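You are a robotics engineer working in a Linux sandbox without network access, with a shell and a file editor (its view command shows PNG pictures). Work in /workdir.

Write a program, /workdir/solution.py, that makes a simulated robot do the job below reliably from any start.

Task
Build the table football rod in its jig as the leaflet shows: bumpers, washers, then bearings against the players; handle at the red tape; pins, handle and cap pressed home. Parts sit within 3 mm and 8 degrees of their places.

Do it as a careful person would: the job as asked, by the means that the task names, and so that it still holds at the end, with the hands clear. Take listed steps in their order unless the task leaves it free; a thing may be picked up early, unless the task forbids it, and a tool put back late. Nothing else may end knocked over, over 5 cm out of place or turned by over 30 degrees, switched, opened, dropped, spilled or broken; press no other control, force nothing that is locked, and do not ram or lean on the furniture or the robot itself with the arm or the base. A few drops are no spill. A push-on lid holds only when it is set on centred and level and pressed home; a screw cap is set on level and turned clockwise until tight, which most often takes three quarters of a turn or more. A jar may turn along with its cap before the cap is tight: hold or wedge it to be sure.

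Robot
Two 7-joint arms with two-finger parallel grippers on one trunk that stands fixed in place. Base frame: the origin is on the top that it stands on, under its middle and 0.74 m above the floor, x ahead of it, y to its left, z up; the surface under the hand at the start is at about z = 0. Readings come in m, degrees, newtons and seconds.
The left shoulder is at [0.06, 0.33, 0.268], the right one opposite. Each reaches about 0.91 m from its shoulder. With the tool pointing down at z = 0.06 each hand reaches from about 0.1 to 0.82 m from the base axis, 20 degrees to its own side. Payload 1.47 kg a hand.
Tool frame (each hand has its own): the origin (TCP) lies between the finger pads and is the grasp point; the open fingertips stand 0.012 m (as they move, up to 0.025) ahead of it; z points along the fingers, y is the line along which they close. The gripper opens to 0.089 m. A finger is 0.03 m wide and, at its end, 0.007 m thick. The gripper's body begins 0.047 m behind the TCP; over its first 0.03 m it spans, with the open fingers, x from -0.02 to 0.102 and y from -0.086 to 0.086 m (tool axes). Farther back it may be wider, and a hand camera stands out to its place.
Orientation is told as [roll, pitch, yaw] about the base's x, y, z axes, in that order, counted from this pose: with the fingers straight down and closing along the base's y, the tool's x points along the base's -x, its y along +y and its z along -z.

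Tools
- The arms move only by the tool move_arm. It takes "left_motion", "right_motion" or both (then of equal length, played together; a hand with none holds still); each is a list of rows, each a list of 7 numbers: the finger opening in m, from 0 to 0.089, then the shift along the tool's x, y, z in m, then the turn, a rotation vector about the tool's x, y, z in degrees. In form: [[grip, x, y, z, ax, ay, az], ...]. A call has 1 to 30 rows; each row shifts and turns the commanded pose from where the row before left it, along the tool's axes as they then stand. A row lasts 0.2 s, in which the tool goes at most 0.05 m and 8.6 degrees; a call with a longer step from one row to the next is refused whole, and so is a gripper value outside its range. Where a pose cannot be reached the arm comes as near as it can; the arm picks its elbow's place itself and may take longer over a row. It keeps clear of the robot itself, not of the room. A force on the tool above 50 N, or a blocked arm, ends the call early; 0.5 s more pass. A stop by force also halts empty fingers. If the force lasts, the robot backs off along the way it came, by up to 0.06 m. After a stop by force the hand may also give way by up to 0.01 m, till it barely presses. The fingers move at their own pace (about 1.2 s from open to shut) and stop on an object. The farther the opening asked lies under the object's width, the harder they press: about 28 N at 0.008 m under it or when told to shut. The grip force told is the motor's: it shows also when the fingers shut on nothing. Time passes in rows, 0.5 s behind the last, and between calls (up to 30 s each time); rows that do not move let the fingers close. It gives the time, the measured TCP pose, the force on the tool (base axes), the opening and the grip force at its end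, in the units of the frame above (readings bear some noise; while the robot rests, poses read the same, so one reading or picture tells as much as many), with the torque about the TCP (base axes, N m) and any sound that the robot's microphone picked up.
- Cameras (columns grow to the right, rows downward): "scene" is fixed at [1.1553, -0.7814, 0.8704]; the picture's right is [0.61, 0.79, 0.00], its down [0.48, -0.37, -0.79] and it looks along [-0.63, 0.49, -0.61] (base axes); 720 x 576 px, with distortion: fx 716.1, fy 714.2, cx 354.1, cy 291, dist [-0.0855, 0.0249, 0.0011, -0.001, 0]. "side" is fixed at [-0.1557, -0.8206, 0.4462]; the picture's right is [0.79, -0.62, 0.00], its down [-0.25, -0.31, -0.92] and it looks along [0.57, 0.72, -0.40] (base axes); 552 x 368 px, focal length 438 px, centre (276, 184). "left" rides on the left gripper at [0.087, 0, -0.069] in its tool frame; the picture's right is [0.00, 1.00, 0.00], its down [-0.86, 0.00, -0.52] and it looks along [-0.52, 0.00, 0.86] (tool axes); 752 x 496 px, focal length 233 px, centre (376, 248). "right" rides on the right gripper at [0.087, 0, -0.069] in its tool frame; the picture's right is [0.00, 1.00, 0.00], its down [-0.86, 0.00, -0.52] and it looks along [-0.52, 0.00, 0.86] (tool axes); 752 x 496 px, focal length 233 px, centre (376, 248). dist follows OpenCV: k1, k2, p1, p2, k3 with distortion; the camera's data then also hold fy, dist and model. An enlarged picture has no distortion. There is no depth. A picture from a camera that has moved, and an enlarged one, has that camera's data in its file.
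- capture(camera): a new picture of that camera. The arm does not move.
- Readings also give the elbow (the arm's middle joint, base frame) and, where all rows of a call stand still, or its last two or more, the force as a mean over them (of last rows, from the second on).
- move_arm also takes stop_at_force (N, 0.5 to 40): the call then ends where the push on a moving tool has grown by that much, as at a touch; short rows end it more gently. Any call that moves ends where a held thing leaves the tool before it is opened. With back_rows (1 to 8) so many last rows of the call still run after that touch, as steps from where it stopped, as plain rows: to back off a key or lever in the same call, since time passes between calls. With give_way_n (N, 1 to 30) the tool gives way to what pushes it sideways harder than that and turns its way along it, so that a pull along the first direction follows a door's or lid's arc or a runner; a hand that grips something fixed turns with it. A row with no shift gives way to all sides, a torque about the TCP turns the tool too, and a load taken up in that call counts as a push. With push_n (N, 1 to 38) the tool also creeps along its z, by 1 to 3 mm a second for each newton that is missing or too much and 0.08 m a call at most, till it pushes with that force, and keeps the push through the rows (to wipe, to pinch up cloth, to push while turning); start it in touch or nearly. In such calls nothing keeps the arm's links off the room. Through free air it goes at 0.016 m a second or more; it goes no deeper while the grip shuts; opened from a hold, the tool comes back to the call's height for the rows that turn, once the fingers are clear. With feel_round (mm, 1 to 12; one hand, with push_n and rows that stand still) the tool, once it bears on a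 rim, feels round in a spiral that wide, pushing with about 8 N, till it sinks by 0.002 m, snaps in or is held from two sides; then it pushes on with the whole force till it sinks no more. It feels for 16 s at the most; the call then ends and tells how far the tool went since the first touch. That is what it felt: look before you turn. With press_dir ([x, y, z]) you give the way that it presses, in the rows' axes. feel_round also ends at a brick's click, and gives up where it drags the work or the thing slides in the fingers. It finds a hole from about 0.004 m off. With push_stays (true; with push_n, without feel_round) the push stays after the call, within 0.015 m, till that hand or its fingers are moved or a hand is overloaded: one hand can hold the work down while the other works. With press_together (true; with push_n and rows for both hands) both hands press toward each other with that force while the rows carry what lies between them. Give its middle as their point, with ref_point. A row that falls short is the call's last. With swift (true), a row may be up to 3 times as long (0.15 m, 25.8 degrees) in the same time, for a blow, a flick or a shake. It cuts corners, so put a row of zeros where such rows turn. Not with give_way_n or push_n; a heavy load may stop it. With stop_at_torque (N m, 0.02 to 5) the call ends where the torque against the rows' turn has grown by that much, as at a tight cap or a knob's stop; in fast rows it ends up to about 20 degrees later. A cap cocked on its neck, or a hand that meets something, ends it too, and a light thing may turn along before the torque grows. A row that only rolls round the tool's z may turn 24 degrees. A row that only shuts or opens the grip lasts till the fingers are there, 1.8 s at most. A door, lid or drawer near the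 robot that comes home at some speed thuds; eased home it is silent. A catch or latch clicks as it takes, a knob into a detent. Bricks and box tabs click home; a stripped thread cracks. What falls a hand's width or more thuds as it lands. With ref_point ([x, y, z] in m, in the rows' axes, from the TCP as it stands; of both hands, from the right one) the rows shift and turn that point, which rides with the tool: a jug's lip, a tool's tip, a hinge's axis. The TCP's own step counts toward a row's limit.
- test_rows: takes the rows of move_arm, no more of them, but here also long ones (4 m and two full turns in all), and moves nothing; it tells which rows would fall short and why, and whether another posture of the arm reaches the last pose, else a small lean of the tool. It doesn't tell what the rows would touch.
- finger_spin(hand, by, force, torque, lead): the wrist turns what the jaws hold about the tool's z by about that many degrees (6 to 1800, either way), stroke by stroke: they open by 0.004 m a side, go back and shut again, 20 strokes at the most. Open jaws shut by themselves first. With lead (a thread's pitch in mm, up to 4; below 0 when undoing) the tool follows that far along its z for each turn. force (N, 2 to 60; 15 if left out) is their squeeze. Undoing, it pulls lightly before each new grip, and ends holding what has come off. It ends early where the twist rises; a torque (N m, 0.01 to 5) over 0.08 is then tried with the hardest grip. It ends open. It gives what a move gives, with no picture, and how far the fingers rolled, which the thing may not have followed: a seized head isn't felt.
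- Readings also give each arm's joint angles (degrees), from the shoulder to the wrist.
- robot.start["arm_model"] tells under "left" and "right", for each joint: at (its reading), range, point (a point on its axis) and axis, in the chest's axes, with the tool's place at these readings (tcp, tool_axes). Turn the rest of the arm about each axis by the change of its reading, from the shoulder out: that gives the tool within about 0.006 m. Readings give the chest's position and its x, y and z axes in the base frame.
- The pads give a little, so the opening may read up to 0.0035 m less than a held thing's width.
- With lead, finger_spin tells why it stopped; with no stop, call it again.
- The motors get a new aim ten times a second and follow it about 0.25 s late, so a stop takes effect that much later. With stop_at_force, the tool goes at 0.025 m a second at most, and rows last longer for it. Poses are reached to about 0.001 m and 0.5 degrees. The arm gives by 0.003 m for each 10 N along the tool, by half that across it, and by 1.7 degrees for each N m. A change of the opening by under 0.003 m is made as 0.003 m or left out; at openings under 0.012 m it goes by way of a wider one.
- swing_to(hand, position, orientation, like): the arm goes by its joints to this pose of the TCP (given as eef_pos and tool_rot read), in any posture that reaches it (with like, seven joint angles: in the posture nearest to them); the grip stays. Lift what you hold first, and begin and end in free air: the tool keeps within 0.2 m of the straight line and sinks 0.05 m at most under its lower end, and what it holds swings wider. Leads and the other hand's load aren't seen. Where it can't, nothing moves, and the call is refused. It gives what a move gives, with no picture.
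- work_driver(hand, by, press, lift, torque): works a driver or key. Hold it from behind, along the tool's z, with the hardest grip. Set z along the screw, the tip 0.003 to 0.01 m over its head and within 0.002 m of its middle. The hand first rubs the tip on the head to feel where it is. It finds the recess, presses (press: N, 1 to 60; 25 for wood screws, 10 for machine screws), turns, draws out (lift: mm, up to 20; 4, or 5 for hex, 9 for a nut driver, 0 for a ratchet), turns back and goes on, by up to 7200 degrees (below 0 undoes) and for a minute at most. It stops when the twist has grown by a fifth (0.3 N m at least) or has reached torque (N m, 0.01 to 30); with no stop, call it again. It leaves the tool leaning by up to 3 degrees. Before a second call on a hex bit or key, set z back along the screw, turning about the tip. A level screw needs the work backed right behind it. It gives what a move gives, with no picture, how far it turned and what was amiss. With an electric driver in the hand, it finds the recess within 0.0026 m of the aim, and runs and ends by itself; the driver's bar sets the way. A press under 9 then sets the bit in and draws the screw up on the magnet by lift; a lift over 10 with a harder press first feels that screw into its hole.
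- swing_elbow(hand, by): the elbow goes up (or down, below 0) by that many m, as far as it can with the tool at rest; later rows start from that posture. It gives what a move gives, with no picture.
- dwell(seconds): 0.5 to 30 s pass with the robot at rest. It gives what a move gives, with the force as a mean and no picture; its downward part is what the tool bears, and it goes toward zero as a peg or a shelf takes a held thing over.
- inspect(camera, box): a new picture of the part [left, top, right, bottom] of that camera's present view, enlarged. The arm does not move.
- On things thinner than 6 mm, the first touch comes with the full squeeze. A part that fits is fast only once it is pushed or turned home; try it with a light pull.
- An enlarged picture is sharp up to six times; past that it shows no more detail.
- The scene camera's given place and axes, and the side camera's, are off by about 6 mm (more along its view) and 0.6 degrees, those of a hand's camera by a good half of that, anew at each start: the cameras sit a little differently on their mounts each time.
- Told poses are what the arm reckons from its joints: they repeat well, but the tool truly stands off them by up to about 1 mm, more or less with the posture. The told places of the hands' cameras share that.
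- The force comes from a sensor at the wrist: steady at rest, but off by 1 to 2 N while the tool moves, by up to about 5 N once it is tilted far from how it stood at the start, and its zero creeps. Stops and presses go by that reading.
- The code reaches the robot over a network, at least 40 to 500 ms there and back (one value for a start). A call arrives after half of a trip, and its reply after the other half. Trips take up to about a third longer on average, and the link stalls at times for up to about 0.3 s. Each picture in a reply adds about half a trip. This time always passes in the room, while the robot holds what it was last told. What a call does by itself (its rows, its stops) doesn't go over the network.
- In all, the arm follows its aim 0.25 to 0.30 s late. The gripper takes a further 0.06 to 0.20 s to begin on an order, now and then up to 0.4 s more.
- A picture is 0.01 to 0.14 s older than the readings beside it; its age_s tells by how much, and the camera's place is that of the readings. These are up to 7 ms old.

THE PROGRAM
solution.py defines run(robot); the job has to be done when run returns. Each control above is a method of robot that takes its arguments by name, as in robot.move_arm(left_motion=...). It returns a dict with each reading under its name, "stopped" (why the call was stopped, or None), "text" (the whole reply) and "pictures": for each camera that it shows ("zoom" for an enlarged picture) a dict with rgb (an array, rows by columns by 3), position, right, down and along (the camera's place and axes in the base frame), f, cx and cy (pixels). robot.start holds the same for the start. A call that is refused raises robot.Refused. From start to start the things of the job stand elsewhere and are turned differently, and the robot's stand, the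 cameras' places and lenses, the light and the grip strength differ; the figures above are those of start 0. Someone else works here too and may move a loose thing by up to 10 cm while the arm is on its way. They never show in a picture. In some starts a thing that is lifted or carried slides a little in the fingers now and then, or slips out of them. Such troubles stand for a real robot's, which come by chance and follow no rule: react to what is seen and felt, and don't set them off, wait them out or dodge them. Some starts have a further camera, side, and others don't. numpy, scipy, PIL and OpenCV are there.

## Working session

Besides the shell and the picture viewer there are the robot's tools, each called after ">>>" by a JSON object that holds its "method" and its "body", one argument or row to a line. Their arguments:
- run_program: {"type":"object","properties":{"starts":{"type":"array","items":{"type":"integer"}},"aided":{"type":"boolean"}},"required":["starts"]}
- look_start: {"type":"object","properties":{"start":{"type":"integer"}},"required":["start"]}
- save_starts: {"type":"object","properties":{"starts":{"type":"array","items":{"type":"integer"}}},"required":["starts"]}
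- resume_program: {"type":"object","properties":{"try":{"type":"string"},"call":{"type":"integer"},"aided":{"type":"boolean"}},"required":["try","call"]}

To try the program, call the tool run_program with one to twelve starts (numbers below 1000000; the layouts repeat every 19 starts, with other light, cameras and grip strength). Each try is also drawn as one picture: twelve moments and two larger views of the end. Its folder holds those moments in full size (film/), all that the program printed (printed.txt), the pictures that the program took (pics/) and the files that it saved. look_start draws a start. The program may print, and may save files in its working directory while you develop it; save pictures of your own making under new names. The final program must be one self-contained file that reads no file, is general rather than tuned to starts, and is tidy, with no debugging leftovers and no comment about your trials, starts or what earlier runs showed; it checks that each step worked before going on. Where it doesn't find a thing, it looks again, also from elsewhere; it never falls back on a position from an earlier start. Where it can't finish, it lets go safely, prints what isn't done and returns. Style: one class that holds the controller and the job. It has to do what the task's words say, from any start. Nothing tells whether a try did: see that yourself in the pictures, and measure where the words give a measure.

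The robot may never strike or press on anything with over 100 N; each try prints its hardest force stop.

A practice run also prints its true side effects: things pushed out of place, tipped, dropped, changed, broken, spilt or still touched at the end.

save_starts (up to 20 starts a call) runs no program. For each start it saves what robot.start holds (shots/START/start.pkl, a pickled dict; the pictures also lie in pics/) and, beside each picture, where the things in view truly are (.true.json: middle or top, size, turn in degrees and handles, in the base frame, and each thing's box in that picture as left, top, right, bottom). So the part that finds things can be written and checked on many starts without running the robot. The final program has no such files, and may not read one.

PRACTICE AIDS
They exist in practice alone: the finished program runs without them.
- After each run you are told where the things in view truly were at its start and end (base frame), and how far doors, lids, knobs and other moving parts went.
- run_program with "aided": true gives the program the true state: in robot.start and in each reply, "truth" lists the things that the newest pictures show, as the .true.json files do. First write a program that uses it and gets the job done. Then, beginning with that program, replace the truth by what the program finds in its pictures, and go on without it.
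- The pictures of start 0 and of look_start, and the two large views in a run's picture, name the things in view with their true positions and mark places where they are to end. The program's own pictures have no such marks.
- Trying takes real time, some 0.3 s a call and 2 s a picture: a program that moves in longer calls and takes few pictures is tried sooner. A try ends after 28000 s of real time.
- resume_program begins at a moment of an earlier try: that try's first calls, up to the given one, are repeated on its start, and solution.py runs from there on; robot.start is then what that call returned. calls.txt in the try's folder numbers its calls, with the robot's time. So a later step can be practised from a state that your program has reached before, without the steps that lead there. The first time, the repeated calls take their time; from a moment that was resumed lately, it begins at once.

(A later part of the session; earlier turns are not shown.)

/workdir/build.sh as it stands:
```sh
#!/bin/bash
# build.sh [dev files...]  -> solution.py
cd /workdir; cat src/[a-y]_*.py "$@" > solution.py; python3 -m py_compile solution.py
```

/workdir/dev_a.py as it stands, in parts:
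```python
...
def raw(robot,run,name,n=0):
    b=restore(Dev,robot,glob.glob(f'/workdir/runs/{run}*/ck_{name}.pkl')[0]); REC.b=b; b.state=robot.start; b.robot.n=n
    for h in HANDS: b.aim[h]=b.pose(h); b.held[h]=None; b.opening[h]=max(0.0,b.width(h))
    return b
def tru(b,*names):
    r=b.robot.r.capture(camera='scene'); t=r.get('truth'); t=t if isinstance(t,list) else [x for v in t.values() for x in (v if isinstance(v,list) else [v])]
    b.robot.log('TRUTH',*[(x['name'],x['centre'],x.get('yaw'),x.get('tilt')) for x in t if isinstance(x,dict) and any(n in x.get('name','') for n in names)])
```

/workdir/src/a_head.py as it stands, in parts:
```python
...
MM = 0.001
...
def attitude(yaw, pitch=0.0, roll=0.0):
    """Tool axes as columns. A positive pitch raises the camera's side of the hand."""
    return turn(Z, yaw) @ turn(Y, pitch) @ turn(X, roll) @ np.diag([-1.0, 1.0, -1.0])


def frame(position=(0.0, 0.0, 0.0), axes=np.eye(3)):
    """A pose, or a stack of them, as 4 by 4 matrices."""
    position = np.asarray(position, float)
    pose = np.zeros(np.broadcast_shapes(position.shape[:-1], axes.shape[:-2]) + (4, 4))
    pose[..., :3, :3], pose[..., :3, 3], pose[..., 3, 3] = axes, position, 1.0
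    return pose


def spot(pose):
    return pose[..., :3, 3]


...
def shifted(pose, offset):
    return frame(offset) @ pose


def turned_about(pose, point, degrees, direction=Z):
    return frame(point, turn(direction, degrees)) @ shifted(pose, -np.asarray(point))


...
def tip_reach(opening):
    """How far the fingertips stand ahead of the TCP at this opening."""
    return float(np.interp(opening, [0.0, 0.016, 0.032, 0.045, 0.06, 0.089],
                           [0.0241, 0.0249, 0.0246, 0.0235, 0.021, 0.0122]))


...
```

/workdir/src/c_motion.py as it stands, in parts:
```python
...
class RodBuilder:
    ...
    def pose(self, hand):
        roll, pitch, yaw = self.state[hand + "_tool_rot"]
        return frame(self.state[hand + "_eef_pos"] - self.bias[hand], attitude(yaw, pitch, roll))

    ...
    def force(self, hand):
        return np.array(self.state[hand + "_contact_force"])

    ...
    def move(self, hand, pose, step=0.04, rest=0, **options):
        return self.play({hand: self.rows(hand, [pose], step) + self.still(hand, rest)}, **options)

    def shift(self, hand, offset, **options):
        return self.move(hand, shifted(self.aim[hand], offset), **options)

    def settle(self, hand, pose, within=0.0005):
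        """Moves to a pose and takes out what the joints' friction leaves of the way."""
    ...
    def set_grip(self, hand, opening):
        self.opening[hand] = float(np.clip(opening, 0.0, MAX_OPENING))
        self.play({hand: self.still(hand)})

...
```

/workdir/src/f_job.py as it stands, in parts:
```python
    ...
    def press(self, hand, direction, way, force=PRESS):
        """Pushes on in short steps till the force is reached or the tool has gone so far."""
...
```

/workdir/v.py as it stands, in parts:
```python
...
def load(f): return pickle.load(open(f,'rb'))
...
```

```bash
cd /workdir && awk '$1>=1100 && $1<=1122' runs/028_start0/log.txt | grep -v '<settle' | sed -e 's/play<//; s/move<//; s/shift<//; s/<logged//; s/<insist//g; s/, /,/g' | cut -c1-200; echo; awk '$1>=1015 && $1<=1048' runs/028_start0/log.txt | grep -v '<settle' | sed -e 's/play<//; s/move<//; s/shift<//; s/<logged//; s/<insist//g; s/, /,/g' | cut -c1-200
```

```text
1100 1602s release<thread  R p[307.9,-496.6,115.3] r[0.1,-0.2,-90.1] F[-0.2,0.5,0.6] w40.3/0   
1101 1604s set_grip<push_home<fit_on_end<fe  R p[308.0,-496.6,115.5] r[0.1,-0.1,-90.1] F[0.2,0.4,0.7] w0.0/19   
1102 1605s swing<travel<push_home<fit_on_end<fe  R p[307.5,-572.8,110.9] r[0.1,0.0,-90.2] F[0.2,0.5,0.4] w0.0/19 q[-42,-13,-2,152,-1,41,-134]  
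1103 1606s travel<push_home<fit_on_end<fe  R p[307.8,-572.0,111.0] r[0.1,-0.1,-90.1] F[0.2,0.5,0.5] w0.0/19   
1106 1610s push_home<fit_on_end {'stop_at_force': 5.0} R p[307.9,-572.5,61.3] r[0.1,-0.1,-90.1] F[-0.3,0.2,0.9] w0.0/20   
1108 1612s push_home<fit_on_end {'stop_at_force': 5.0} R p[308.3,-565.8,62.3] r[0.2,-0.3,-90.3] F[-0.4,-3.9,1.1] w0.0/22   
1109 1613s push_home<fit_on_end {'stop_at_force': 5.0} R p[308.7,-565.4,62.7] r[0.1,-0.4,-90.4] F[0.2,-2.6,0.6] w0.0/22  STOP stopped in row 6 (right hand): the force on the tool changed by as much as
1110 1614s press<push_home  R p[308.7,-564.9,62.9] r[0.2,-0.4,-90.5] F[-0.1,-9.4,1.1] w0.0/22   
1111 1616s press<push_home  R p[309.1,-564.0,63.8] r[0.4,-0.7,-90.6] F[-0.4,-14.7,-0.3] w0.0/22   heard: snap
1112 1617s press<push_home  R p[309.7,-563.5,64.4] r[0.5,-0.9,-90.8] F[-1.1,-20.5,0.1] w0.0/22   
1113 1618s press<push_home  R p[310.0,-563.3,65.2] r[0.6,-1.1,-90.9] F[-1.3,-23.6,-0.2] w0.0/22   
1114 1619s press<push_home  R p[310.3,-563.3,66.0] r[0.7,-1.2,-91.0] F[-0.5,-28.2,-0.5] w0.0/22   
1115 1620s press<push_home  R p[310.8,-563.2,66.1] r[0.8,-1.3,-91.0] F[-1.7,-30.2,0.0] w0.0/22   
1116 1620s press<push_home  R p[310.9,-563.1,66.4] r[0.8,-1.3,-91.0] F[-1.1,-31.5,-0.4] w0.0/22   
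1117 1621s press<push_home  R p[310.8,-563.1,66.9] r[0.9,-1.4,-91.1] F[-0.1,-32.8,-0.7] w0.0/23   
1118 1622s press<push_home  R p[310.9,-562.9,66.9] r[0.9,-1.4,-91.1] F[-1.3,-34.4,0.1] w0.0/21   
1119 1624s push_home<fit_on_end<fe  R p[311.4,-567.1,66.9] r[0.7,-1.2,-91.0] F[-0.2,0.3,0.7] w0.0/20   
1120 1625s push_home<fit_on_end  R p[311.0,-567.1,116.6] r[1.0,-1.4,-91.0] F[0.2,0.0,0.7] w0.0/19   
1121 1626s set_grip<fit_on_end<fe  R p[311.0,-567.2,117.0] r[1.0,-1.4,-91.0] F[0.0,0.1,0.8] w49.9/0   
1122 inspect right enlarge<enlarge<snap<look_at<fit_on_end

1015 1496s pick<fetch  L p[139.6,0.2,81.0] r[-0.1,-0.1,90.3] F[-0.8,-0.1,0.0] w22.1/27   
1016 1497s swing<travel<carry<thread<fit_on_end  L p[140.3,0.4,122.2] r[-0.1,0.0,90.3] F[-0.5,0.0,0.0] w22.1/27 q[74,-16,3,152,1,44,-14]  
1017 1498s swing<travel<carry<thread<fit_on_end  L p[315.1,166.6,133.7] r[7.5,-6.7,89.6] F[-0.9,0.0,0.3] w22.1/27 q[33,-17,0,149,-2,58,-55]  
1018 1500s swing<travel<carry<thread<fit_on_end  L p[318.3,384.0,155.1] r[20.0,-0.2,90.0] F[-0.6,-0.1,-0.4] w22.1/28 q[-10,-18,0,146,-3,72,-97]  
1019 1501s swing<travel<carry<thread<fit_on_end  L p[318.0,383.5,115.1] r[20.0,-0.2,90.0] F[-0.6,-0.5,0.1] w22.1/27 q[-9,-14,0,150,-4,64,-97]  
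1020 1502s travel<carry<thread<fit_on_end  L p[318.0,383.5,115.3] r[20.0,-0.2,90.0] F[-0.4,-0.2,0.0] w22.1/27   
1021 inspect left enlarge<enlarge<snap<look_in_hand<carry
1027 1511s thread<fit_on_end {'stop_at_force': 6.0} L p[316.4,367.4,64.8] r[20.0,-0.2,90.0] F[-0.3,0.0,0.0] w22.1/27   
1028 1512s thread<fit_on_end {'stop_at_force': 6.0} L p[316.6,365.9,64.7] r[20.0,-0.2,90.0] F[-0.7,0.2,-0.1] w22.1/27   
1029 1514s set_grip<release<thread<fit_on_end  L p[316.6,366.0,64.6] r[20.0,-0.2,90.0] F[-0.6,0.0,-0.2] w33.6/0   
1030 1515s release<thread  L p[316.2,366.3,79.7] r[19.9,-0.2,90.0] F[-0.5,-0.1,-0.2] w33.6/0   
1031 1516s release<thread  L p[316.5,366.2,115.4] r[19.8,-0.2,90.0] F[-0.5,0.2,0.3] w33.6/0   
1032 1517s set_grip<push_home<fit_on_end<fe  L p[316.5,366.2,115.1] r[19.9,-0.2,90.0] F[-0.3,0.2,0.2] w0.0/23   
1033 1518s swing<travel<push_home<fit_on_end<fe  L p[310.1,399.5,111.0] r[0.2,0.0,90.2] F[-0.6,-0.3,0.3] w0.0/23 q[-16,-33,0,167,0,46,-105]  
1034 1519s travel<push_home<fit_on_end<fe  L p[310.2,399.3,110.9] r[0.2,-0.1,90.1] F[-0.6,-0.4,0.2] w0.0/22   
1036 1522s push_home<fit_on_end {'stop_at_force': 5.0} L p[309.9,399.8,60.8] r[0.3,-0.1,90.1] F[-0.5,-0.2,0.3] w0.0/23   
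1038 1526s push_home<fit_on_end {'stop_at_force': 5.0} L p[310.3,389.4,60.9] r[0.2,-0.1,90.1] F[-1.3,1.1,-0.1] w0.0/22  STOP stopped in row 13 (left hand): the force on the tool changed by as much as 
1039 1528s press<push_home  L p[310.6,388.9,61.3] r[0.1,-0.5,90.3] F[-1.0,13.7,0.2] w0.0/22   
1040 1528s press<push_home  L p[311.4,388.7,62.1] r[-0.3,-0.6,90.3] F[-1.8,22.3,0.5] w0.0/22   
1041 1529s press<push_home  L p[311.8,388.2,62.4] r[-0.4,-0.8,90.4] F[-2.0,30.5,0.1] w0.0/22   
1042 1530s press<push_home  L p[312.2,388.2,62.6] r[-0.4,-0.8,90.4] F[-1.5,29.9,0.2] w0.0/22   
1043 1531s press<push_home  L p[312.6,388.1,63.0] r[-0.5,-0.9,90.5] F[-1.9,33.6,0.0] w0.0/22   
1044 1532s push_home<fit_on_end<fe  L p[312.4,392.7,62.7] r[-0.3,-0.7,90.4] F[-0.7,-0.3,0.3] w0.0/23   
1045 1534s push_home<fit_on_end  L p[312.1,393.0,112.9] r[-0.7,-0.9,90.4] F[-0.4,-0.4,0.2] w0.0/23   
1046 1535s set_grip<fit_on_end<fe  L p[312.3,393.0,113.2] r[-0.6,-0.8,90.4] F[-0.5,-0.5,0.3] w49.9/0   
1047 inspect left enlarge<enlarge<snap<look_at<fit_on_end
1048 inspect scene peek<fe
```

```bash
cd /workdir && python3 -c "
import json,glob
f=sorted(glob.glob('shots/0/**/*.true.json',recursive=True)); print(f)
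d=json.load(open(f[0])); 
t=d if isinstance(d,list) else d.get('things',d)
for x in (t if isinstance(t,list) else t.items()): print(str(x)[:330])
"
```

```text
['shots/0/pics/000_left.true.json', 'shots/0/pics/000_right.true.json', 'shots/0/pics/000_scene.true.json', 'shots/0/pics/000_side.true.json']
{'name': 'football player', 'centre': [0.297, 0.191, 0.013], 'size': [0.04, 0.118, 0.026], 'yaw': -80.0, 'tilt': 0, 'foot_top_z': [0.0, 0.026], 'box': [447, 41, 480, 152]}
{'name': 'player chest', 'centre': [0.409, -0.06, 0.007], 'size': [0.04, 0.04, 0.014], 'yaw': 160.0, 'tilt': 0, 'foot_top_z': [0.0, 0.014], 'box': [274, 170, 305, 202]}
{'name': 'football player', 'centre': [0.39, 0.269, 0.013], 'size': [0.04, 0.118, 0.026], 'yaw': -92.0, 'tilt': 0, 'foot_top_z': [0.0, 0.026], 'box': [483, 132, 528, 214]}
{'name': 'player chest', 'centre': [0.125, 0.084, 0.007], 'size': [0.04, 0.04, 0.014], 'yaw': 155.0, 'tilt': 0, 'foot_top_z': [0.0, 0.014]}
{'name': 'football player', 'centre': [0.366, 0.362, 0.013], 'size': [0.04, 0.118, 0.026], 'yaw': -84.0, 'tilt': 0, 'foot_top_z': [0.0, 0.026], 'box': [549, 110, 600, 199]}
{'name': 'player chest', 'centre': [0.454, -0.184, 0.007], 'size': [0.04, 0.04, 0.014], 'yaw': 79.0, 'tilt': 0, 'foot_top_z': [0.0, 0.014], 'box': [206, 199, 236, 227]}
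{'name': 'player rod', 'centre': [0.188, -0.07, 0.022], 'size': [0.015, 0.015, 0.88], 'yaw': 90.0, 'tilt': 90, 'foot_top_z': [0.014, 0.029]}
{'name': 'rod bumper', 'centre': [0.405, -0.27, 0.019], 'size': [0.026, 0.026, 0.022], 'yaw': 90.0, 'tilt': 90, 'foot_top_z': [0.006, 0.032], 'box': [132, 177, 163, 196]}
{'name': 'rod bumper', 'centre': [0.473, -0.27, 0.019], 'size': [0.026, 0.026, 0.022], 'yaw': 90.0, 'tilt': 90, 'foot_top_z': [0.006, 0.032], 'box': [155, 219, 182, 235]}
{'name': 'rod washer', 'centre': [0.405, -0.318, 0.021], 'size': [0.029, 0.029, 0.005], 'yaw': 90.0, 'tilt': 90, 'foot_top_z': [0.006, 0.035], 'box': [103, 177, 127, 197]}
{'name': 'rod washer', 'centre': [0.473, -0.318, 0.021], 'size': [0.029, 0.029, 0.005], 'yaw': 90.0, 'tilt': 90, 'foot_top_z': [0.006, 0.035], 'box': [129, 218, 149, 237]}
{'name': 'rod bearing', 'centre': [0.405, -0.366, 0.025], 'size': [0.039, 0.039, 0.028], 'yaw': -126.0, 'tilt': 90, 'foot_top_z': [0.006, 0.045], 'box': [53, 174, 105, 202]}
{'name': 'rod bearing', 'centre': [0.473, -0.366, 0.025], 'size': [0.039, 0.039, 0.028], 'yaw': -126.0, 'tilt': 90, 'foot_top_z': [0.006, 0.045], 'box': [85, 217, 129, 241]}
{'name': 'end cap', 'centre': [0.473, -0.439, 0.017], 'size': [0.022, 0.022, 0.022], 'yaw': -90.0, 'tilt': 90, 'foot_top_z': [0.006, 0.028], 'box': [53, 220, 83, 234]}
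{'name': 'push pin', 'centre': [0.572, -0.318, 0.004], 'size': [0.012, 0.012, 0.037], 'yaw': 173.0, 'tilt': 82, 'foot_top_z': [-0.004, 0.013], 'box': [170, 261, 177, 279]}
{'name': 'push pin', 'centre': [0.611, -0.364, 0.004], 'size': [0.012, 0.012, 0.037], 'yaw': 61.0, 'tilt': 82, 'foot_top_z': [-0.004, 0.013], 'box': [147, 280, 170, 288]}
```

```bash
cd /workdir && for r in 025 026 027; do echo $r; grep -E "press<fit_pin|fit_pin.*stop_at_force.: 4" runs/${r}_start0/log.txt | sed -e 's/play<//; s/move<//; s/shift<//; s/<logged//; s/<insist//g; s/, /,/g' | cut -c1-150 | head -32; done
```

```text
025
545 818s press<fit_pin {'stop_at_force': 4.0} L p[311.5,100.5,104.6] r[-0.2,-0.1,45.0] F[-0.7,0.0,-0.1] w0.0/22  STOP stopped in row 17 (left hand): t
546 824s press<fit_pin {'stop_at_force': 34.0} L p[311.6,100.1,93.0] r[-0.1,-0.1,45.0] F[-1.5,0.9,2.1] w0.0/22  STOP stopped in row 25 (left hand): th
026
027
```

```bash
cd /workdir && for r in 025 026 027; do echo $r; grep -E "press" runs/${r}_start0/log.txt | sed -e 's/play<//; s/move<//; s/shift<//; s/<logged//; s/<insist//g; s/, /,/g' | cut -c1-150 | head -28; done; grep -l heard runs/*/log.txt
```

```text
025
545 818s press<fit_pin {'stop_at_force': 4.0} L p[311.5,100.5,104.6] r[-0.2,-0.1,45.0] F[-0.7,0.0,-0.1] w0.0/22  STOP stopped in row 17 (left hand): t
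546 824s press<fit_pin {'stop_at_force': 34.0} L p[311.6,100.1,93.0] r[-0.1,-0.1,45.0] F[-1.5,0.9,2.1] w0.0/22  STOP stopped in row 25 (left hand): th
602 907s press<push_home {'stop_at_force': 5.0} R p[309.6,-296.4,61.7] r[-0.1,0.1,90.0] F[0.4,0.0,0.2] w20.9/0  STOP stopped in row 12 (right hand): t
752 1099s press<push_home {'stop_at_force': 5.0} L p[309.8,156.4,62.1] r[0.1,0.0,-90.1] F[-0.8,0.7,0.2] w20.9/0  STOP stopped in row 14 (left hand): t
026
027
1047 1534s press<push_home  L p[310.7,389.1,61.8] r[-0.2,-0.4,90.2] F[-1.3,13.2,0.0] w0.0/22   stops so far: 2,the hardest at 50 N
1048 1535s press<push_home  L p[311.2,388.7,62.3] r[-0.3,-0.6,90.3] F[-1.7,22.1,0.6] w0.0/22   stops so far: 2,the hardest at 50 N
1049 1536s press<push_home  L p[311.6,388.2,62.7] r[-0.3,-0.8,90.5] F[-1.7,30.1,0.3] w0.0/22   stops so far: 2,the hardest at 50 N
1050 1537s press<push_home  L p[312.0,388.1,63.0] r[-0.4,-0.8,90.5] F[-1.1,29.8,0.5] w0.0/22   stops so far: 2,the hardest at 50 N
1051 1538s press<push_home  L p[312.3,388.1,63.1] r[-0.4,-0.9,90.5] F[-1.6,33.6,0.5] w0.0/22   stops so far: 2,the hardest at 50 N
1103 1608s press<push_home  R p[309.6,-565.2,62.2] r[0.3,-0.2,-90.1] F[-0.5,-5.3,0.7] w0.0/22   stops so far: 2,the hardest at 50 N
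1104 1609s press<push_home  R p[309.9,-564.7,63.5] r[0.5,-0.6,-90.2] F[-0.1,-11.0,0.2] w0.0/22   stops so far: 2,the hardest at 50 N
1105 1610s press<push_home  R p[310.0,-563.6,64.0] r[0.6,-0.7,-90.4] F[-1.3,-16.0,0.2] w0.0/22   heard: snap | stops so far: 2,the hardest at 50 N
1106 1612s press<push_home  R p[310.3,-563.4,64.3] r[0.7,-0.9,-90.5] F[-1.4,-21.4,-0.9] w0.0/22   stops so far: 2,the hardest at 50 N
1107 1612s press<push_home  R p[310.5,-563.5,65.2] r[0.8,-1.1,-90.6] F[-0.9,-25.0,-0.9] w0.0/22   stops so far: 2,the hardest at 50 N
1108 1613s press<push_home  R p[310.7,-563.4,65.4] r[0.8,-1.1,-90.7] F[-1.9,-26.8,-0.8] w0.0/22   stops so far: 2,the hardest at 50 N
1109 1614s press<push_home  R p[310.4,-563.1,66.3] r[0.9,-1.2,-90.8] F[-1.0,-27.9,-0.8] w0.0/22   stops so far: 2,the hardest at 50 N
1110 1615s press<push_home  R p[310.7,-563.1,66.3] r[0.9,-1.2,-90.8] F[-2.5,-29.6,0.0] w0.0/22   stops so far: 2,the hardest at 50 N
1111 1616s press<push_home  R p[310.7,-563.0,66.5] r[1.0,-1.3,-90.8] F[-1.6,-30.9,-0.5] w0.0/23   stops so far: 2,the hardest at 50 N
1112 1617s press<push_home  R p[310.9,-563.0,66.7] r[1.0,-1.4,-90.9] F[-2.5,-32.9,-0.7] w0.0/22   stops so far: 2,the hardest at 50 N
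runs/022_start0/log.txt
runs/027_start0/log.txt
runs/028_start0/log.txt
```

```bash
cd /workdir && grep -B6 -A3 heard runs/022_start0/log.txt | sed -e 's/play<//; s/move<//; s/shift<//; s/<logged//; s/<insist//g; s/, /,/g' | cut -c1-330 | head -50; ls runs/027_start0 | grep -v '^v' | tr '\n' ' '; cat runs/027_start0/log.txt | grep -E "CHECKPOINT"
```

```text
455 685s release<fit_pin  R p[352.4,-112.8,88.6] r[-0.7,82.5,-45.7] F[0.3,0.5,0.1] w23.5/0   
456 686s fit_pin  R p[351.8,-113.2,138.9] r[-1.0,82.4,-46.0] F[0.0,0.3,-0.1] w23.5/0   
457 688s set_grip<press_pin<fit_pin  R p[352.1,-113.1,138.9] r[-0.5,82.5,-45.6] F[0.3,0.2,0.1] w0.0/23   
458 690s swing<travel<press_pin<fit_pin  R p[309.6,-69.7,141.9] r[0.0,0.1,0.1] F[0.4,1.0,0.2] w0.0/22 q[46,-14,0,147,0,47,-134]  
459 691s settle<press_pin<fit_pin  R p[309.8,-69.4,126.6] r[0.0,0.2,0.1] F[-0.1,1.0,0.5] w0.0/23   
460 694s press_pin<fit_pin {'stop_at_force': 4.0} R p[309.9,-69.5,110.4] r[0.0,0.1,0.1] F[0.1,0.7,0.8] w0.0/23  STOP stopped in row 11 (right hand): the force on the tool changed by as much as was asked; the commanded pose now lies on the row's line,as far along as  
461 700s press_pin<fit_pin {'stop_at_force': 34.0} R p[311.2,-67.9,92.3] r[0.2,0.1,0.1] F[-7.8,-6.7,28.3] w0.0/22   heard: snap
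462 702s press_pin<fit_pin {'stop_at_force': 34.0} R p[311.0,-67.9,93.2] r[0.1,0.1,0.1] F[1.1,1.5,1.3] w0.0/22  STOP stopped in row 3 (right hand): the force on the tool passed its limit at 50 N (the readings are from after the stop); the commanded pose is now the me 
463 703s press_pin<fit_pin  R p[311.2,-67.8,142.5] r[0.1,0.1,0.1] F[0.3,0.5,0.2] w0.0/23   stops so far: 1,the hardest at 50 N
464 704s set_grip<press_pin<fit_pin  R p[311.2,-67.8,142.4] r[0.1,0.1,0.1] F[0.2,0.5,0.2] w40.1/0   stops so far: 1,the hardest at 50 N
calls.txt ck_bearing_at_the_cap_end.pkl ck_cap.pkl ck_handle.pkl film film.png fits.pkl log.txt pics printed.txt solution.py CHECKPOINT ck_bearing_at_the_cap_end 908
CHECKPOINT ck_cap 965
CHECKPOINT ck_handle 1055
```

View /workdir/runs/028_start0/film.png

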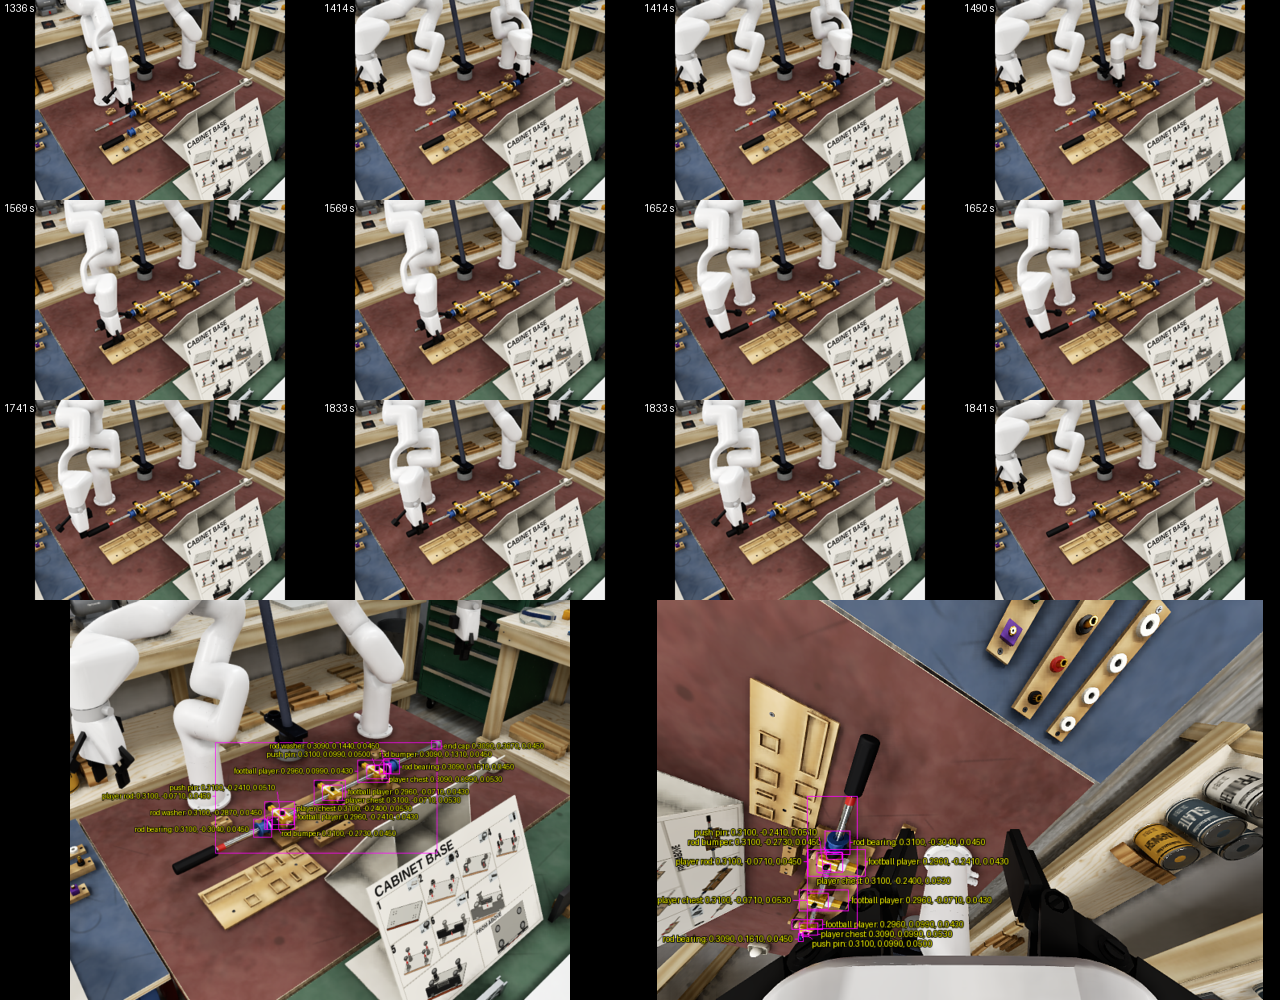

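```bash
cd /workdir && cat > dev_r.py <<'EOF'
def run(robot):
    b=raw(robot,'028','handle',1060); h='left'
    play=b.play
    def p(*a,**k):
        r=play(*a,**k)
        if 'heard' in b.state['text']: raise SystemExit
        return r
    b.play=p; L=b.robot.log
    try:
        tru(b,'cap','player rod')
        c=np.array([.3097,.3635,.0455]); up=frame(c+Z*(tip_reach(.022)-.009),attitude(90.0))
        b.set_grip(h,0.034); b.move(h,shifted(up,Z*0.03)); b.settle(h,up); b.set_grip(h,0.0); tru(b,'cap','player rod')
        b.shift(h,Y*0.006,step=0.002,rest=1); f0=b.force(h); L('F0',f0); tru(b,'cap','player rod')
        mid=b.aim[h]
        for d in (X,Z):
            ends=[]
            for s in (1,-1):
                b.move(h,mid,rest=1)
                for i in range(14):
                    b.shift(h,d*s*0.0003,rest=1); f=(b.force(h)-f0)@d
                    L('SIDE',d*s,(spot(b.pose(h))*1e3).round(1),(b.force(h)-f0).round(1))
                    if abs(f)>0.9: break
                ends.append(spot(b.pose(h))@d); tru(b,'cap','player rod')
            L('ENDS',ends); b.settle(h,shifted(mid,d*(np.mean(ends)-spot(mid)@d)),0.0002); mid=b.aim[h]
        for i in range(24):
            b.shift(h,-Y*0.0004,rest=1); L('IN',(spot(b.pose(h))*1e3).round(1),(b.force(h)-f0).round(1))
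            if (b.force(h)-f0)[1]>3: break
        tru(b,'cap','player rod'); b.press(h,-Y,0.004,16.0); tru(b,'cap','player rod')
    except SystemExit: L('HEARD')
EOF
./build.sh dev.py dev_a.py dev_r.py
```

```text
(no output)
```

>>> {"method": "resume_program", "body": {
  "try": "028_start0",
  "call": 1060,
  "aided": true
}}

```text
start 0: the program ran to its end; ended at 1643 s after 91 calls; force stops 0; side effects: foostip is still touched; picture: runs/042_start0/film.png
truly, at the start (base frame, m): football player middle [0.297, 0.191, 0.013], turned -80.0 degrees; player chest middle [0.409, -0.06, 0.007], turned 160.0 degrees; football player middle [0.39, 0.269, 0.013], turned -92.0 degrees; player chest middle [0.125, 0.084, 0.007], turned 155.0 degrees; football player middle [0.366, 0.362, 0.013], turned -84.0 degrees; player chest middle [0.454, -0.184, 0.007], turned 79.0 degrees; player rod middle [0.188, -0.07, 0.022], turned 90.0 degrees; rod bumper middle [0.405, -0.27, 0.019], turned 90.0 degrees; rod bumper middle [0.473, -0.27, 0.019], turned 90.0 degrees; rod washer middle [0.405, -0.318, 0.021], turned 90.0 degrees; rod washer middle [0.473, -0.318, 0.021], turned 90.0 degrees; rod bearing middle [0.405, -0.366, 0.025], turned -126.0 degrees; rod bearing middle [0.473, -0.366, 0.025], turned -126.0 degrees; end cap middle [0.473, -0.439, 0.017], turned -90.0 degrees; push pin middle [0.572, -0.318, 0.004], turned 173.0 degrees; push pin middle [0.611, -0.364, 0.004], turned 61.0 degrees
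truly, at the end (base frame, m): football player middle [0.296, -0.071, 0.043], turned -90.0 degrees; player chest middle [0.31, -0.071, 0.053], turned -90.0 degrees; football player middle [0.296, -0.241, 0.043], turned -90.0 degrees; player chest middle [0.31, 0.098, 0.053], turned 90.0 degrees; football player middle [0.296, 0.099, 0.043], turned -90.0 degrees; player chest middle [0.309, -0.241, 0.053], turned -91.0 degrees; player rod middle [0.31, -0.072, 0.046], turned 1.0 degrees; rod bumper middle [0.309, -0.272, 0.045], turned 1.0 degrees; rod bumper middle [0.31, 0.13, 0.045], turned 180.0 degrees; rod washer middle [0.31, 0.144, 0.045], turned 180.0 degrees; rod bearing middle [0.31, 0.161, 0.045], turned 1.0 degrees; rod bearing middle [0.309, -0.302, 0.045], turned 1.0 degrees; end cap middle [0.311, 0.363, 0.046], turned -177.0 degrees; push pin middle [0.31, 0.099, 0.051], turned -59.0 degrees; push pin middle [0.31, -0.241, 0.05], turned -76.0 degrees; push pin middle [0.31, -0.071, 0.051], turned -45.0 degrees
```

```bash
cd /workdir && grep -E "^(TRUTH|F0|SIDE|ENDS|IN|HEARD)" runs/042_start0/log.txt | cut -c1-170; grep "press" runs/042_start0/log.txt | cut -c1-150
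```

```text
TRUTH ('player rod', [0.31, -0.071, 0.045], 0.0, 90) ('end cap', [0.311, 0.366, 0.045], -162.0, 83)
TRUTH ('player rod', [0.31, -0.071, 0.045], 0.0, 90) ('end cap', [0.309, 0.367, 0.045], -167.0, 85)
F0 [-0.6 -0.4 -0.1]
TRUTH ('player rod', [0.31, -0.071, 0.045], 0.0, 90) ('end cap', [0.309, 0.372, 0.045], -167.0, 85)
SIDE [1. 0. 0.] [309.6 369.9  61.1] [ 0.2 -0.1  0. ]
SIDE [1. 0. 0.] [309.6 369.9  61. ] [ 0.1 -0.2  0.1]
SIDE [1. 0. 0.] [310.3 369.2  61.3] [0.  0.1 0.1]
SIDE [1. 0. 0.] [310.3 369.2  61.3] [-0.2  0.1  0.2]
SIDE [1. 0. 0.] [310.4 369.2  61.3] [0.1 0.2 0.3]
SIDE [1. 0. 0.] [310.4 369.2  61.3] [0.2 0.1 0.2]
SIDE [1. 0. 0.] [311.6 369.4  61. ] [-0.3  0.5  0.8]
SIDE [1. 0. 0.] [311.6 369.4  61. ] [-0.2  0.4  0.6]
SIDE [1. 0. 0.] [311.6 369.4  61. ] [-0.3  0.5  0.6]
SIDE [1. 0. 0.] [311.6 369.4  61. ] [-0.2  0.4  0.6]
SIDE [1. 0. 0.] [312.4 369.3  61.1] [-1.4  0.2  0.8]
TRUTH ('player rod', [0.31, -0.071, 0.045], 0.0, 90) ('end cap', [0.312, 0.372, 0.045], -167.0, 85)
SIDE [-1. -0. -0.] [309.  369.5  61.1] [0.6 0.5 0.7]
SIDE [-1. -0. -0.] [309.  369.5  61.1] [0.3 0.4 0.8]
SIDE [-1. -0. -0.] [309.  369.5  61.1] [0.2 0.5 0.7]
SIDE [-1. -0. -0.] [307.8 369.5  61.1] [ 1.2 -0.2  0.1]
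TRUTH ('player rod', [0.31, -0.071, 0.045], 0.0, 90) ('end cap', [0.308, 0.372, 0.045], -167.0, 85)
ENDS [np.float64(0.3123687975503663), np.float64(0.3077687975503663)]
SIDE [0. 0. 1.] [309.8 369.6  61.6] [0.3 0.4 0.4]
SIDE [0. 0. 1.] [310.4 370.4  61.9] [-0.1 -0.3 -0.9]
SIDE [0. 0. 1.] [310.5 370.5  62. ] [ 0.1  0.3 -0.8]
SIDE [0. 0. 1.] [310.3 370.4  62.5] [ 0.1  0.  -0.9]
SIDE [0. 0. 1.] [310.3 370.4  62.5] [ 0.1  0.2 -0.9]
SIDE [0. 0. 1.] [310.3 370.4  63. ] [ 0.2  0.2 -1. ]
TRUTH ('player rod', [0.31, -0.071, 0.046], 2.0, 90) ('end cap', [0.31, 0.373, 0.047], -168.0, 85)
SIDE [-0. -0. -1.] [310.2 370.4  61.8] [0.3 0.2 0.1]
SIDE [-0. -0. -1.] [310.7 370.3  61.1] [0.  0.3 0.2]
SIDE [-0. -0. -1.] [310.6 370.3  60.9] [0.  0.4 0.3]
SIDE [-0. -0. -1.] [310.6 370.2  60.9] [0.  0.4 0.2]
SIDE [-0. -0. -1.] [310.9 370.2  60.7] [0.  0.5 1.6]
TRUTH ('player rod', [0.31, -0.071, 0.045], 0.0, 90) ('end cap', [0.311, 0.373, 0.044], -167.0, 85)
ENDS [np.float64(0.0629509021323623), np.float64(0.0606509021323623)]
IN [310.4 370.4  61.6] [-0.5 -0.2  0.4]
IN [310.2 369.1  61.9] [-0.4  0.1 -0.6]
IN [310.2 369.1  61.9] [-0.4  0.1 -0.8]
IN [310.3 369.1  61.9] [-0.2  0.2 -0.7]
IN [309.9 368.6  61.7] [ 0.4  0.5 -0.1]
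IN [309.8 368.6  61.7] [0.4 0.4 0.1]
IN [310.6 367.8  61.5] [-0.2  0.6  0.1]
IN [309.8 366.9  62. ] [ 0.2  0.6 -1. ]
IN [309.8 366.8  62. ] [ 0.   0.2 -1. ]
IN [310.3 366.5  61.7] [-0.8  0.9 -0.6]
IN [310.2 366.4  61.7] [-0.6  0.3 -0.6]
IN [310.  365.6  61.5] [ 0.4 -0.1  0. ]
IN [310.  365.6  61.5] [0.1 0.  0.1]
IN [310.4 364.8  61.6] [ 0.1  0.1 -0.2]
IN [310.3 364.8  61.6] [ 0.   0.3 -0.4]
IN [309.9 364.3  61.6] [ 0.2  0.7 -0.3]
IN [310.4 363.5  61.4] [ 0.4  0.1 -0.6]
IN [310.3 363.5  61.4] [ 0.3  0.3 -0.5]
IN [310.3 363.5  61.4] [ 0.3  0.3 -0.6]
IN [310.4 362.2  61.7] [ 0.  -0.2  0.1]
IN [310.3 362.2  61.7] [0.  0.  0.1]
IN [310.3 362.2  61.7] [0.  0.  0.1]
IN [310.  361.3  61.5] [0.2 0.8 0.1]
IN [310.5 361.   61.6] [ 0.2  1.  -0.7]
TRUTH ('player rod', [0.31, -0.071, 0.046], 0.0, 90) ('end cap', [0.31, 0.364, 0.045], -168.0, 85)
TRUTH ('player rod', [0.31, -0.072, 0.046], 1.0, 90) ('end cap', [0.311, 0.363, 0.046], -177.0, 89)
1137 1638s play<p<move<shift<press  L p[310.3, 361.1, 61.6] r[0.0, -0.3, 90.2] F[-0.5, 6.9, -0.5] w22.3/28   
1138 1639s play<p<move<shift<press  L p[310.6, 360.9, 61.6] r[0.0, -0.5, 90.2] F[-1.0, 11.3, -0.6] w22.3/28   
1139 1640s play<p<move<shift<press  L p[310.9, 359.6, 61.7] r[0.0, -0.5, 90.3] F[-1.1, 13.2, -0.5] w22.3/28   
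1140 1641s play<p<move<shift<press  L p[310.9, 359.6, 61.7] r[0.0, -0.5, 90.3] F[-1.2, 13.1, -0.5] w22.3/28   
1141 1641s play<p<move<shift<press  L p[310.9, 359.5, 61.9] r[0.0, -0.6, 90.3] F[-0.7, 14.6, -0.6] w22.3/28   
1142 1642s play<p<move<shift<press  L p[311.1, 359.2, 62.2] r[0.0, -0.7, 90.4] F[-1.2, 18.9, -0.4] w22.3/28   
```

```bash
cd /workdir && cat > dev_r.py <<'EOF'
def run(robot):
    b=raw(robot,'028','handle',1151); h='left'; b.opening[h]=0.0
    play=b.play
    def p(*a,**k):
        r=play(*a,**k)
        if 'heard' in b.state['text']: raise SystemExit
        return r
    b.play=p; L=b.robot.log
    try:
        b.move(h,shifted(b.pose(h),Y*0.005),step=0.002,rest=1); tru(b,'cap','player rod')
        out=frame([.3101,.3655,.0617],attitude(90.0)); c=np.array([.3101,.3655,.0455])
        def test(tag,pose):
            b.settle(h,pose,0.0003); tru(b,'cap','player rod'); b.shift(h,-Y*0.009,step=0.0005,stop_at_force=2.5)
            L('TEST',tag,(spot(b.pose(h))*1e3).round(1),b.force(h)); tru(b,'cap','player rod'); b.press(h,-Y,0.003,14.0); b.move(h,shifted(b.pose(h),Y*0.003))
        for dx,dz in ((0,0),(0,.6),(0,-.6),(.6,0),(-.6,0)): test((dx,dz),shifted(out,(X*dx+Z*dz)*MM))
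        for r in (-10,-20,-30,10,20,30): test(r,turned_about(out,c,r,Y))
        b.settle(h,out)
    except SystemExit: L('HEARD')
EOF
./build.sh dev.py dev_a.py dev_r.py; tail -2 runs/042_start0/calls.txt
```

```text
1150 1642.3 s move_arm
1151 1642.4 s capture
```

>>> {"method": "resume_program", "body": {
  "try": "042_start0",
  "call": 1151,
  "aided": true
}}

```text
start 0: the program ran to its end; ended at 1820 s after 165 calls; force stops 0; side effects: foostip is still touched; picture: runs/043_start0/film.png
truly, at the start (base frame, m): football player middle [0.297, 0.191, 0.013], turned -80.0 degrees; player chest middle [0.409, -0.06, 0.007], turned 160.0 degrees; football player middle [0.39, 0.269, 0.013], turned -92.0 degrees; player chest middle [0.125, 0.084, 0.007], turned 155.0 degrees; football player middle [0.366, 0.362, 0.013], turned -84.0 degrees; player chest middle [0.454, -0.184, 0.007], turned 79.0 degrees; player rod middle [0.188, -0.07, 0.022], turned 90.0 degrees; rod bumper middle [0.405, -0.27, 0.019], turned 90.0 degrees; rod bumper middle [0.473, -0.27, 0.019], turned 90.0 degrees; rod washer middle [0.405, -0.318, 0.021], turned 90.0 degrees; rod washer middle [0.473, -0.318, 0.021], turned 90.0 degrees; rod bearing middle [0.405, -0.366, 0.025], turned -126.0 degrees; rod bearing middle [0.473, -0.366, 0.025], turned -126.0 degrees; end cap middle [0.473, -0.439, 0.017], turned -90.0 degrees; push pin middle [0.572, -0.318, 0.004], turned 173.0 degrees; push pin middle [0.611, -0.364, 0.004], turned 61.0 degrees
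truly, at the end (base frame, m): football player middle [0.296, -0.071, 0.043], turned -90.0 degrees; player chest middle [0.31, -0.071, 0.053], turned -90.0 degrees; football player middle [0.296, -0.241, 0.043], turned -90.0 degrees; player chest middle [0.31, 0.099, 0.053], turned 90.0 degrees; football player middle [0.296, 0.099, 0.043], turned -90.0 degrees; player chest middle [0.31, -0.24, 0.053], turned -91.0 degrees; player rod middle [0.31, -0.071, 0.045], turned 0.0 degrees; rod bumper middle [0.31, -0.272, 0.045], turned 0.0 degrees; rod bumper middle [0.31, 0.131, 0.045], turned 180.0 degrees; rod washer middle [0.31, 0.144, 0.045], turned 180.0 degrees; rod bearing middle [0.31, 0.161, 0.045], turned 0.0 degrees; rod bearing middle [0.309, -0.302, 0.045], turned 0.0 degrees; end cap middle [0.31, 0.459, 0.045], turned -177.0 degrees; push pin middle [0.31, 0.099, 0.051], turned -60.0 degrees; push pin middle [0.31, -0.241, 0.05], turned -77.0 degrees; push pin middle [0.31, -0.071, 0.051], turned -45.0 degrees
```

```bash
cd /workdir && grep -E "^(TRUTH|TEST|HEARD)" runs/043_start0/log.txt | cut -c1-170 | head -20; head -12 runs/043_start0/log.txt | cut -c1-170
```

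```text
TRUTH ('player rod', [0.31, -0.071, 0.046], 0.0, 90) ('end cap', [0.311, 0.363, 0.045], -176.0, 88)
TRUTH ('player rod', [0.31, -0.071, 0.045], 0.0, 90) ('end cap', [0.309, 0.364, 0.045], -176.0, 88)
TEST (0, 0) [309.  360.1  61.9] [-0.3  0.9  0.4]
TRUTH ('player rod', [0.31, -0.071, 0.045], 0.0, 90) ('end cap', [0.309, 0.364, 0.045], -176.0, 88)
TRUTH ('player rod', [0.31, -0.071, 0.045], 0.0, 90) ('end cap', [0.31, 0.369, 0.046], -176.0, 88)
TEST (0, 0.6) [309.5 360.2  62.4] [-0.5  0.3  0. ]
TRUTH ('player rod', [0.31, -0.071, 0.045], 0.0, 90) ('end cap', [0.31, 0.364, 0.046], -176.0, 88)
TRUTH ('player rod', [0.31, -0.071, 0.045], 0.0, 90) ('end cap', [0.31, 0.369, 0.045], -176.0, 88)
TEST (0, -0.6) [309.8 359.9  61.3] [-0.5  0.4  0.2]
TRUTH ('player rod', [0.31, -0.071, 0.045], 0.0, 90) ('end cap', [0.31, 0.364, 0.045], -176.0, 88)
TRUTH ('player rod', [0.31, -0.071, 0.045], 0.0, 90) ('end cap', [0.31, 0.369, 0.045], -176.0, 88)
TEST (0.6, 0) [310.5 360.1  61.6] [-0.5  0.9  0.1]
TRUTH ('player rod', [0.31, -0.071, 0.045], 0.0, 90) ('end cap', [0.311, 0.364, 0.045], -176.0, 88)
TRUTH ('player rod', [0.31, -0.071, 0.045], 0.0, 90) ('end cap', [0.309, 0.369, 0.045], -176.0, 88)
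TEST (-0.6, 0) [309.7 360.2  62.3] [-1.   0.8  0.2]
TRUTH ('player rod', [0.31, -0.071, 0.045], 0.0, 90) ('end cap', [0.31, 0.364, 0.046], -176.0, 88)
TRUTH ('player rod', [0.31, -0.071, 0.045], 0.0, 90) ('end cap', [0.311, 0.369, 0.045], -173.0, 88)
TEST -10 [306.9 360.4  61.5] [-0.5  0.6  0.4]
TRUTH ('player rod', [0.31, -0.071, 0.045], 0.0, 90) ('end cap', [0.31, 0.364, 0.045], -173.0, 88)
TRUTH ('player rod', [0.31, -0.071, 0.045], 0.0, 90) ('end cap', [0.309, 0.369, 0.045], -168.0, 88)
1152 1644s play<p<move  L p[310.4, 359.9, 62.1] r[0.0, -0.1, 90.1] F[-0.4, 3.8, -1.1] w22.3/28   
TRUTH ('player rod', [0.31, -0.071, 0.046], 0.0, 90) ('end cap', [0.311, 0.363, 0.045], -176.0, 88)
1153 1645s play<p<move<settle<test  L p[309.5, 360.3, 62.2] r[-0.2, 0.5, 89.5] F[-0.1, 1.9, 0.0] w22.3/28   
TRUTH ('player rod', [0.31, -0.071, 0.045], 0.0, 90) ('end cap', [0.309, 0.364, 0.045], -176.0, 88)
1154 1647s play<p<move<shift<test {'stop_at_force': 2.5} L p[309.0, 360.3, 62.0] r[-0.1, 0.6, 89.6] F[-0.3, 0.9, 0.4] w22.3/28  STOP stopped in row 5 (left hand): the for
TEST (0, 0) [309.  360.1  61.9] [-0.3  0.9  0.4]
TRUTH ('player rod', [0.31, -0.071, 0.045], 0.0, 90) ('end cap', [0.309, 0.364, 0.045], -176.0, 88)
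1155 1648s play<p<move<shift<press  L p[309.2, 360.1, 62.0] r[-0.1, 0.3, 89.8] F[-0.3, 7.0, 0.4] w22.3/28   
1156 1649s play<p<move<shift<press  L p[309.7, 359.9, 62.0] r[-0.1, 0.2, 89.8] F[-1.3, 9.4, 0.4] w22.3/28   
1157 1650s play<p<move<shift<press  L p[309.9, 359.8, 62.1] r[-0.1, 0.1, 89.9] F[-1.1, 11.8, 0.4] w22.3/28   
1158 1651s play<p<move<shift<press  L p[309.8, 359.5, 62.3] r[-0.1, 0.0, 89.9] F[-0.5, 13.7, 0.2] w22.3/28   
1159 1652s play<p<move<shift<press  L p[309.8, 359.5, 62.3] r[-0.1, 0.0, 89.9] F[-0.6, 13.8, 0.3] w22.3/28   
```

```bash
cd /workdir && grep -E "^(TRUTH|TEST|HEARD)" runs/043_start0/log.txt | cut -c1-170 | tail -16; tail -12 runs/043_start0/log.txt | cut -c1-260
```

```text
TRUTH ('player rod', [0.31, -0.071, 0.045], 0.0, 90) ('end cap', [0.31, 0.364, 0.045], -173.0, 88)
TRUTH ('player rod', [0.31, -0.071, 0.045], 0.0, 90) ('end cap', [0.309, 0.369, 0.045], -168.0, 88)
TEST -20 [304.6 360.4  60.7] [-0.8  0.7  0.5]
TRUTH ('player rod', [0.31, -0.071, 0.045], 0.0, 90) ('end cap', [0.31, 0.364, 0.045], -168.0, 88)
TRUTH ('player rod', [0.31, -0.071, 0.045], 0.0, 90) ('end cap', [0.311, 0.367, 0.045], -167.0, 88)
TEST -30 [305.4 360.4  60.8] [-1.  -0.1  0.7]
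TRUTH ('player rod', [0.31, -0.071, 0.045], 0.0, 90) ('end cap', [0.311, 0.364, 0.045], -167.0, 88)
TRUTH ('player rod', [0.31, -0.071, 0.045], 0.0, 90) ('end cap', [0.31, 0.459, 0.046], -178.0, 88)
TEST 10 [312.7 447.1  61. ] [-0.3  0.1  0.3]
TRUTH ('player rod', [0.31, -0.071, 0.045], 0.0, 90) ('end cap', [0.31, 0.45, 0.045], -178.0, 88)
TRUTH ('player rod', [0.31, -0.071, 0.045], 0.0, 90) ('end cap', [0.31, 0.46, 0.045], -178.0, 88)
TEST 20 [315.5 447.6  60.7] [-0.7 -0.1 -0.2]
TRUTH ('player rod', [0.31, -0.071, 0.045], 0.0, 90) ('end cap', [0.31, 0.451, 0.045], -178.0, 88)
TRUTH ('player rod', [0.31, -0.071, 0.045], 0.0, 90) ('end cap', [0.31, 0.459, 0.045], -178.0, 88)
TEST 30 [318.1 445.7  59.8] [-0.6  0.7  0.2]
TRUTH ('player rod', [0.31, -0.071, 0.045], 0.0, 90) ('end cap', [0.31, 0.449, 0.045], -178.0, 88)
1285 1805s play<p<move<shift<press  L p[315.1, 445.4, 60.8] r[20.1, 0.0, 90.0] F[-0.3, 0.2, 0.1] w22.3/28   
1286 1806s play<p<move<shift<press  L p[315.1, 443.5, 60.6] r[20.1, 0.0, 90.0] F[-0.6, 0.3, 0.2] w22.3/28   
1287 1808s play<p<move<test  L p[314.5, 537.1, 60.3] r[20.1, 0.0, 90.1] F[-0.9, 0.1, 0.0] w22.3/28   
1288 1810s play<p<move<settle<test  L p[318.0, 456.1, 59.3] r[29.9, 0.0, 90.0] F[-0.4, 0.5, -0.3] w22.3/28   
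TRUTH ('player rod', [0.31, -0.071, 0.045], 0.0, 90) ('end cap', [0.31, 0.459, 0.045], -178.0, 88)
1289 1814s play<p<move<shift<test {'stop_at_force': 2.5} L p[318.1, 445.9, 59.9] r[29.9, 0.0, 90.0] F[-0.6, 0.7, 0.2] w22.3/28   
TEST 30 [318.1 445.7  59.8] [-0.6  0.7  0.2]
TRUTH ('player rod', [0.31, -0.071, 0.045], 0.0, 90) ('end cap', [0.31, 0.449, 0.045], -178.0, 88)
1290 1816s play<p<move<shift<press  L p[318.3, 444.5, 59.9] r[29.9, 0.0, 90.0] F[-0.3, 0.4, 0.2] w22.3/28   
1291 1817s play<p<move<shift<press  L p[317.7, 442.3, 59.7] r[29.9, 0.0, 90.0] F[-0.3, 0.4, 0.0] w22.3/28   
1292 1818s play<p<move<test  L p[317.2, 535.2, 59.6] r[29.9, 0.1, 90.0] F[0.2, 0.0, 0.3] w22.3/28   
1293 1820s play<p<move<settle  L p[309.5, 455.3, 62.0] r[0.3, -0.1, 90.0] F[-0.4, -0.1, 0.3] w22.3/27   
```

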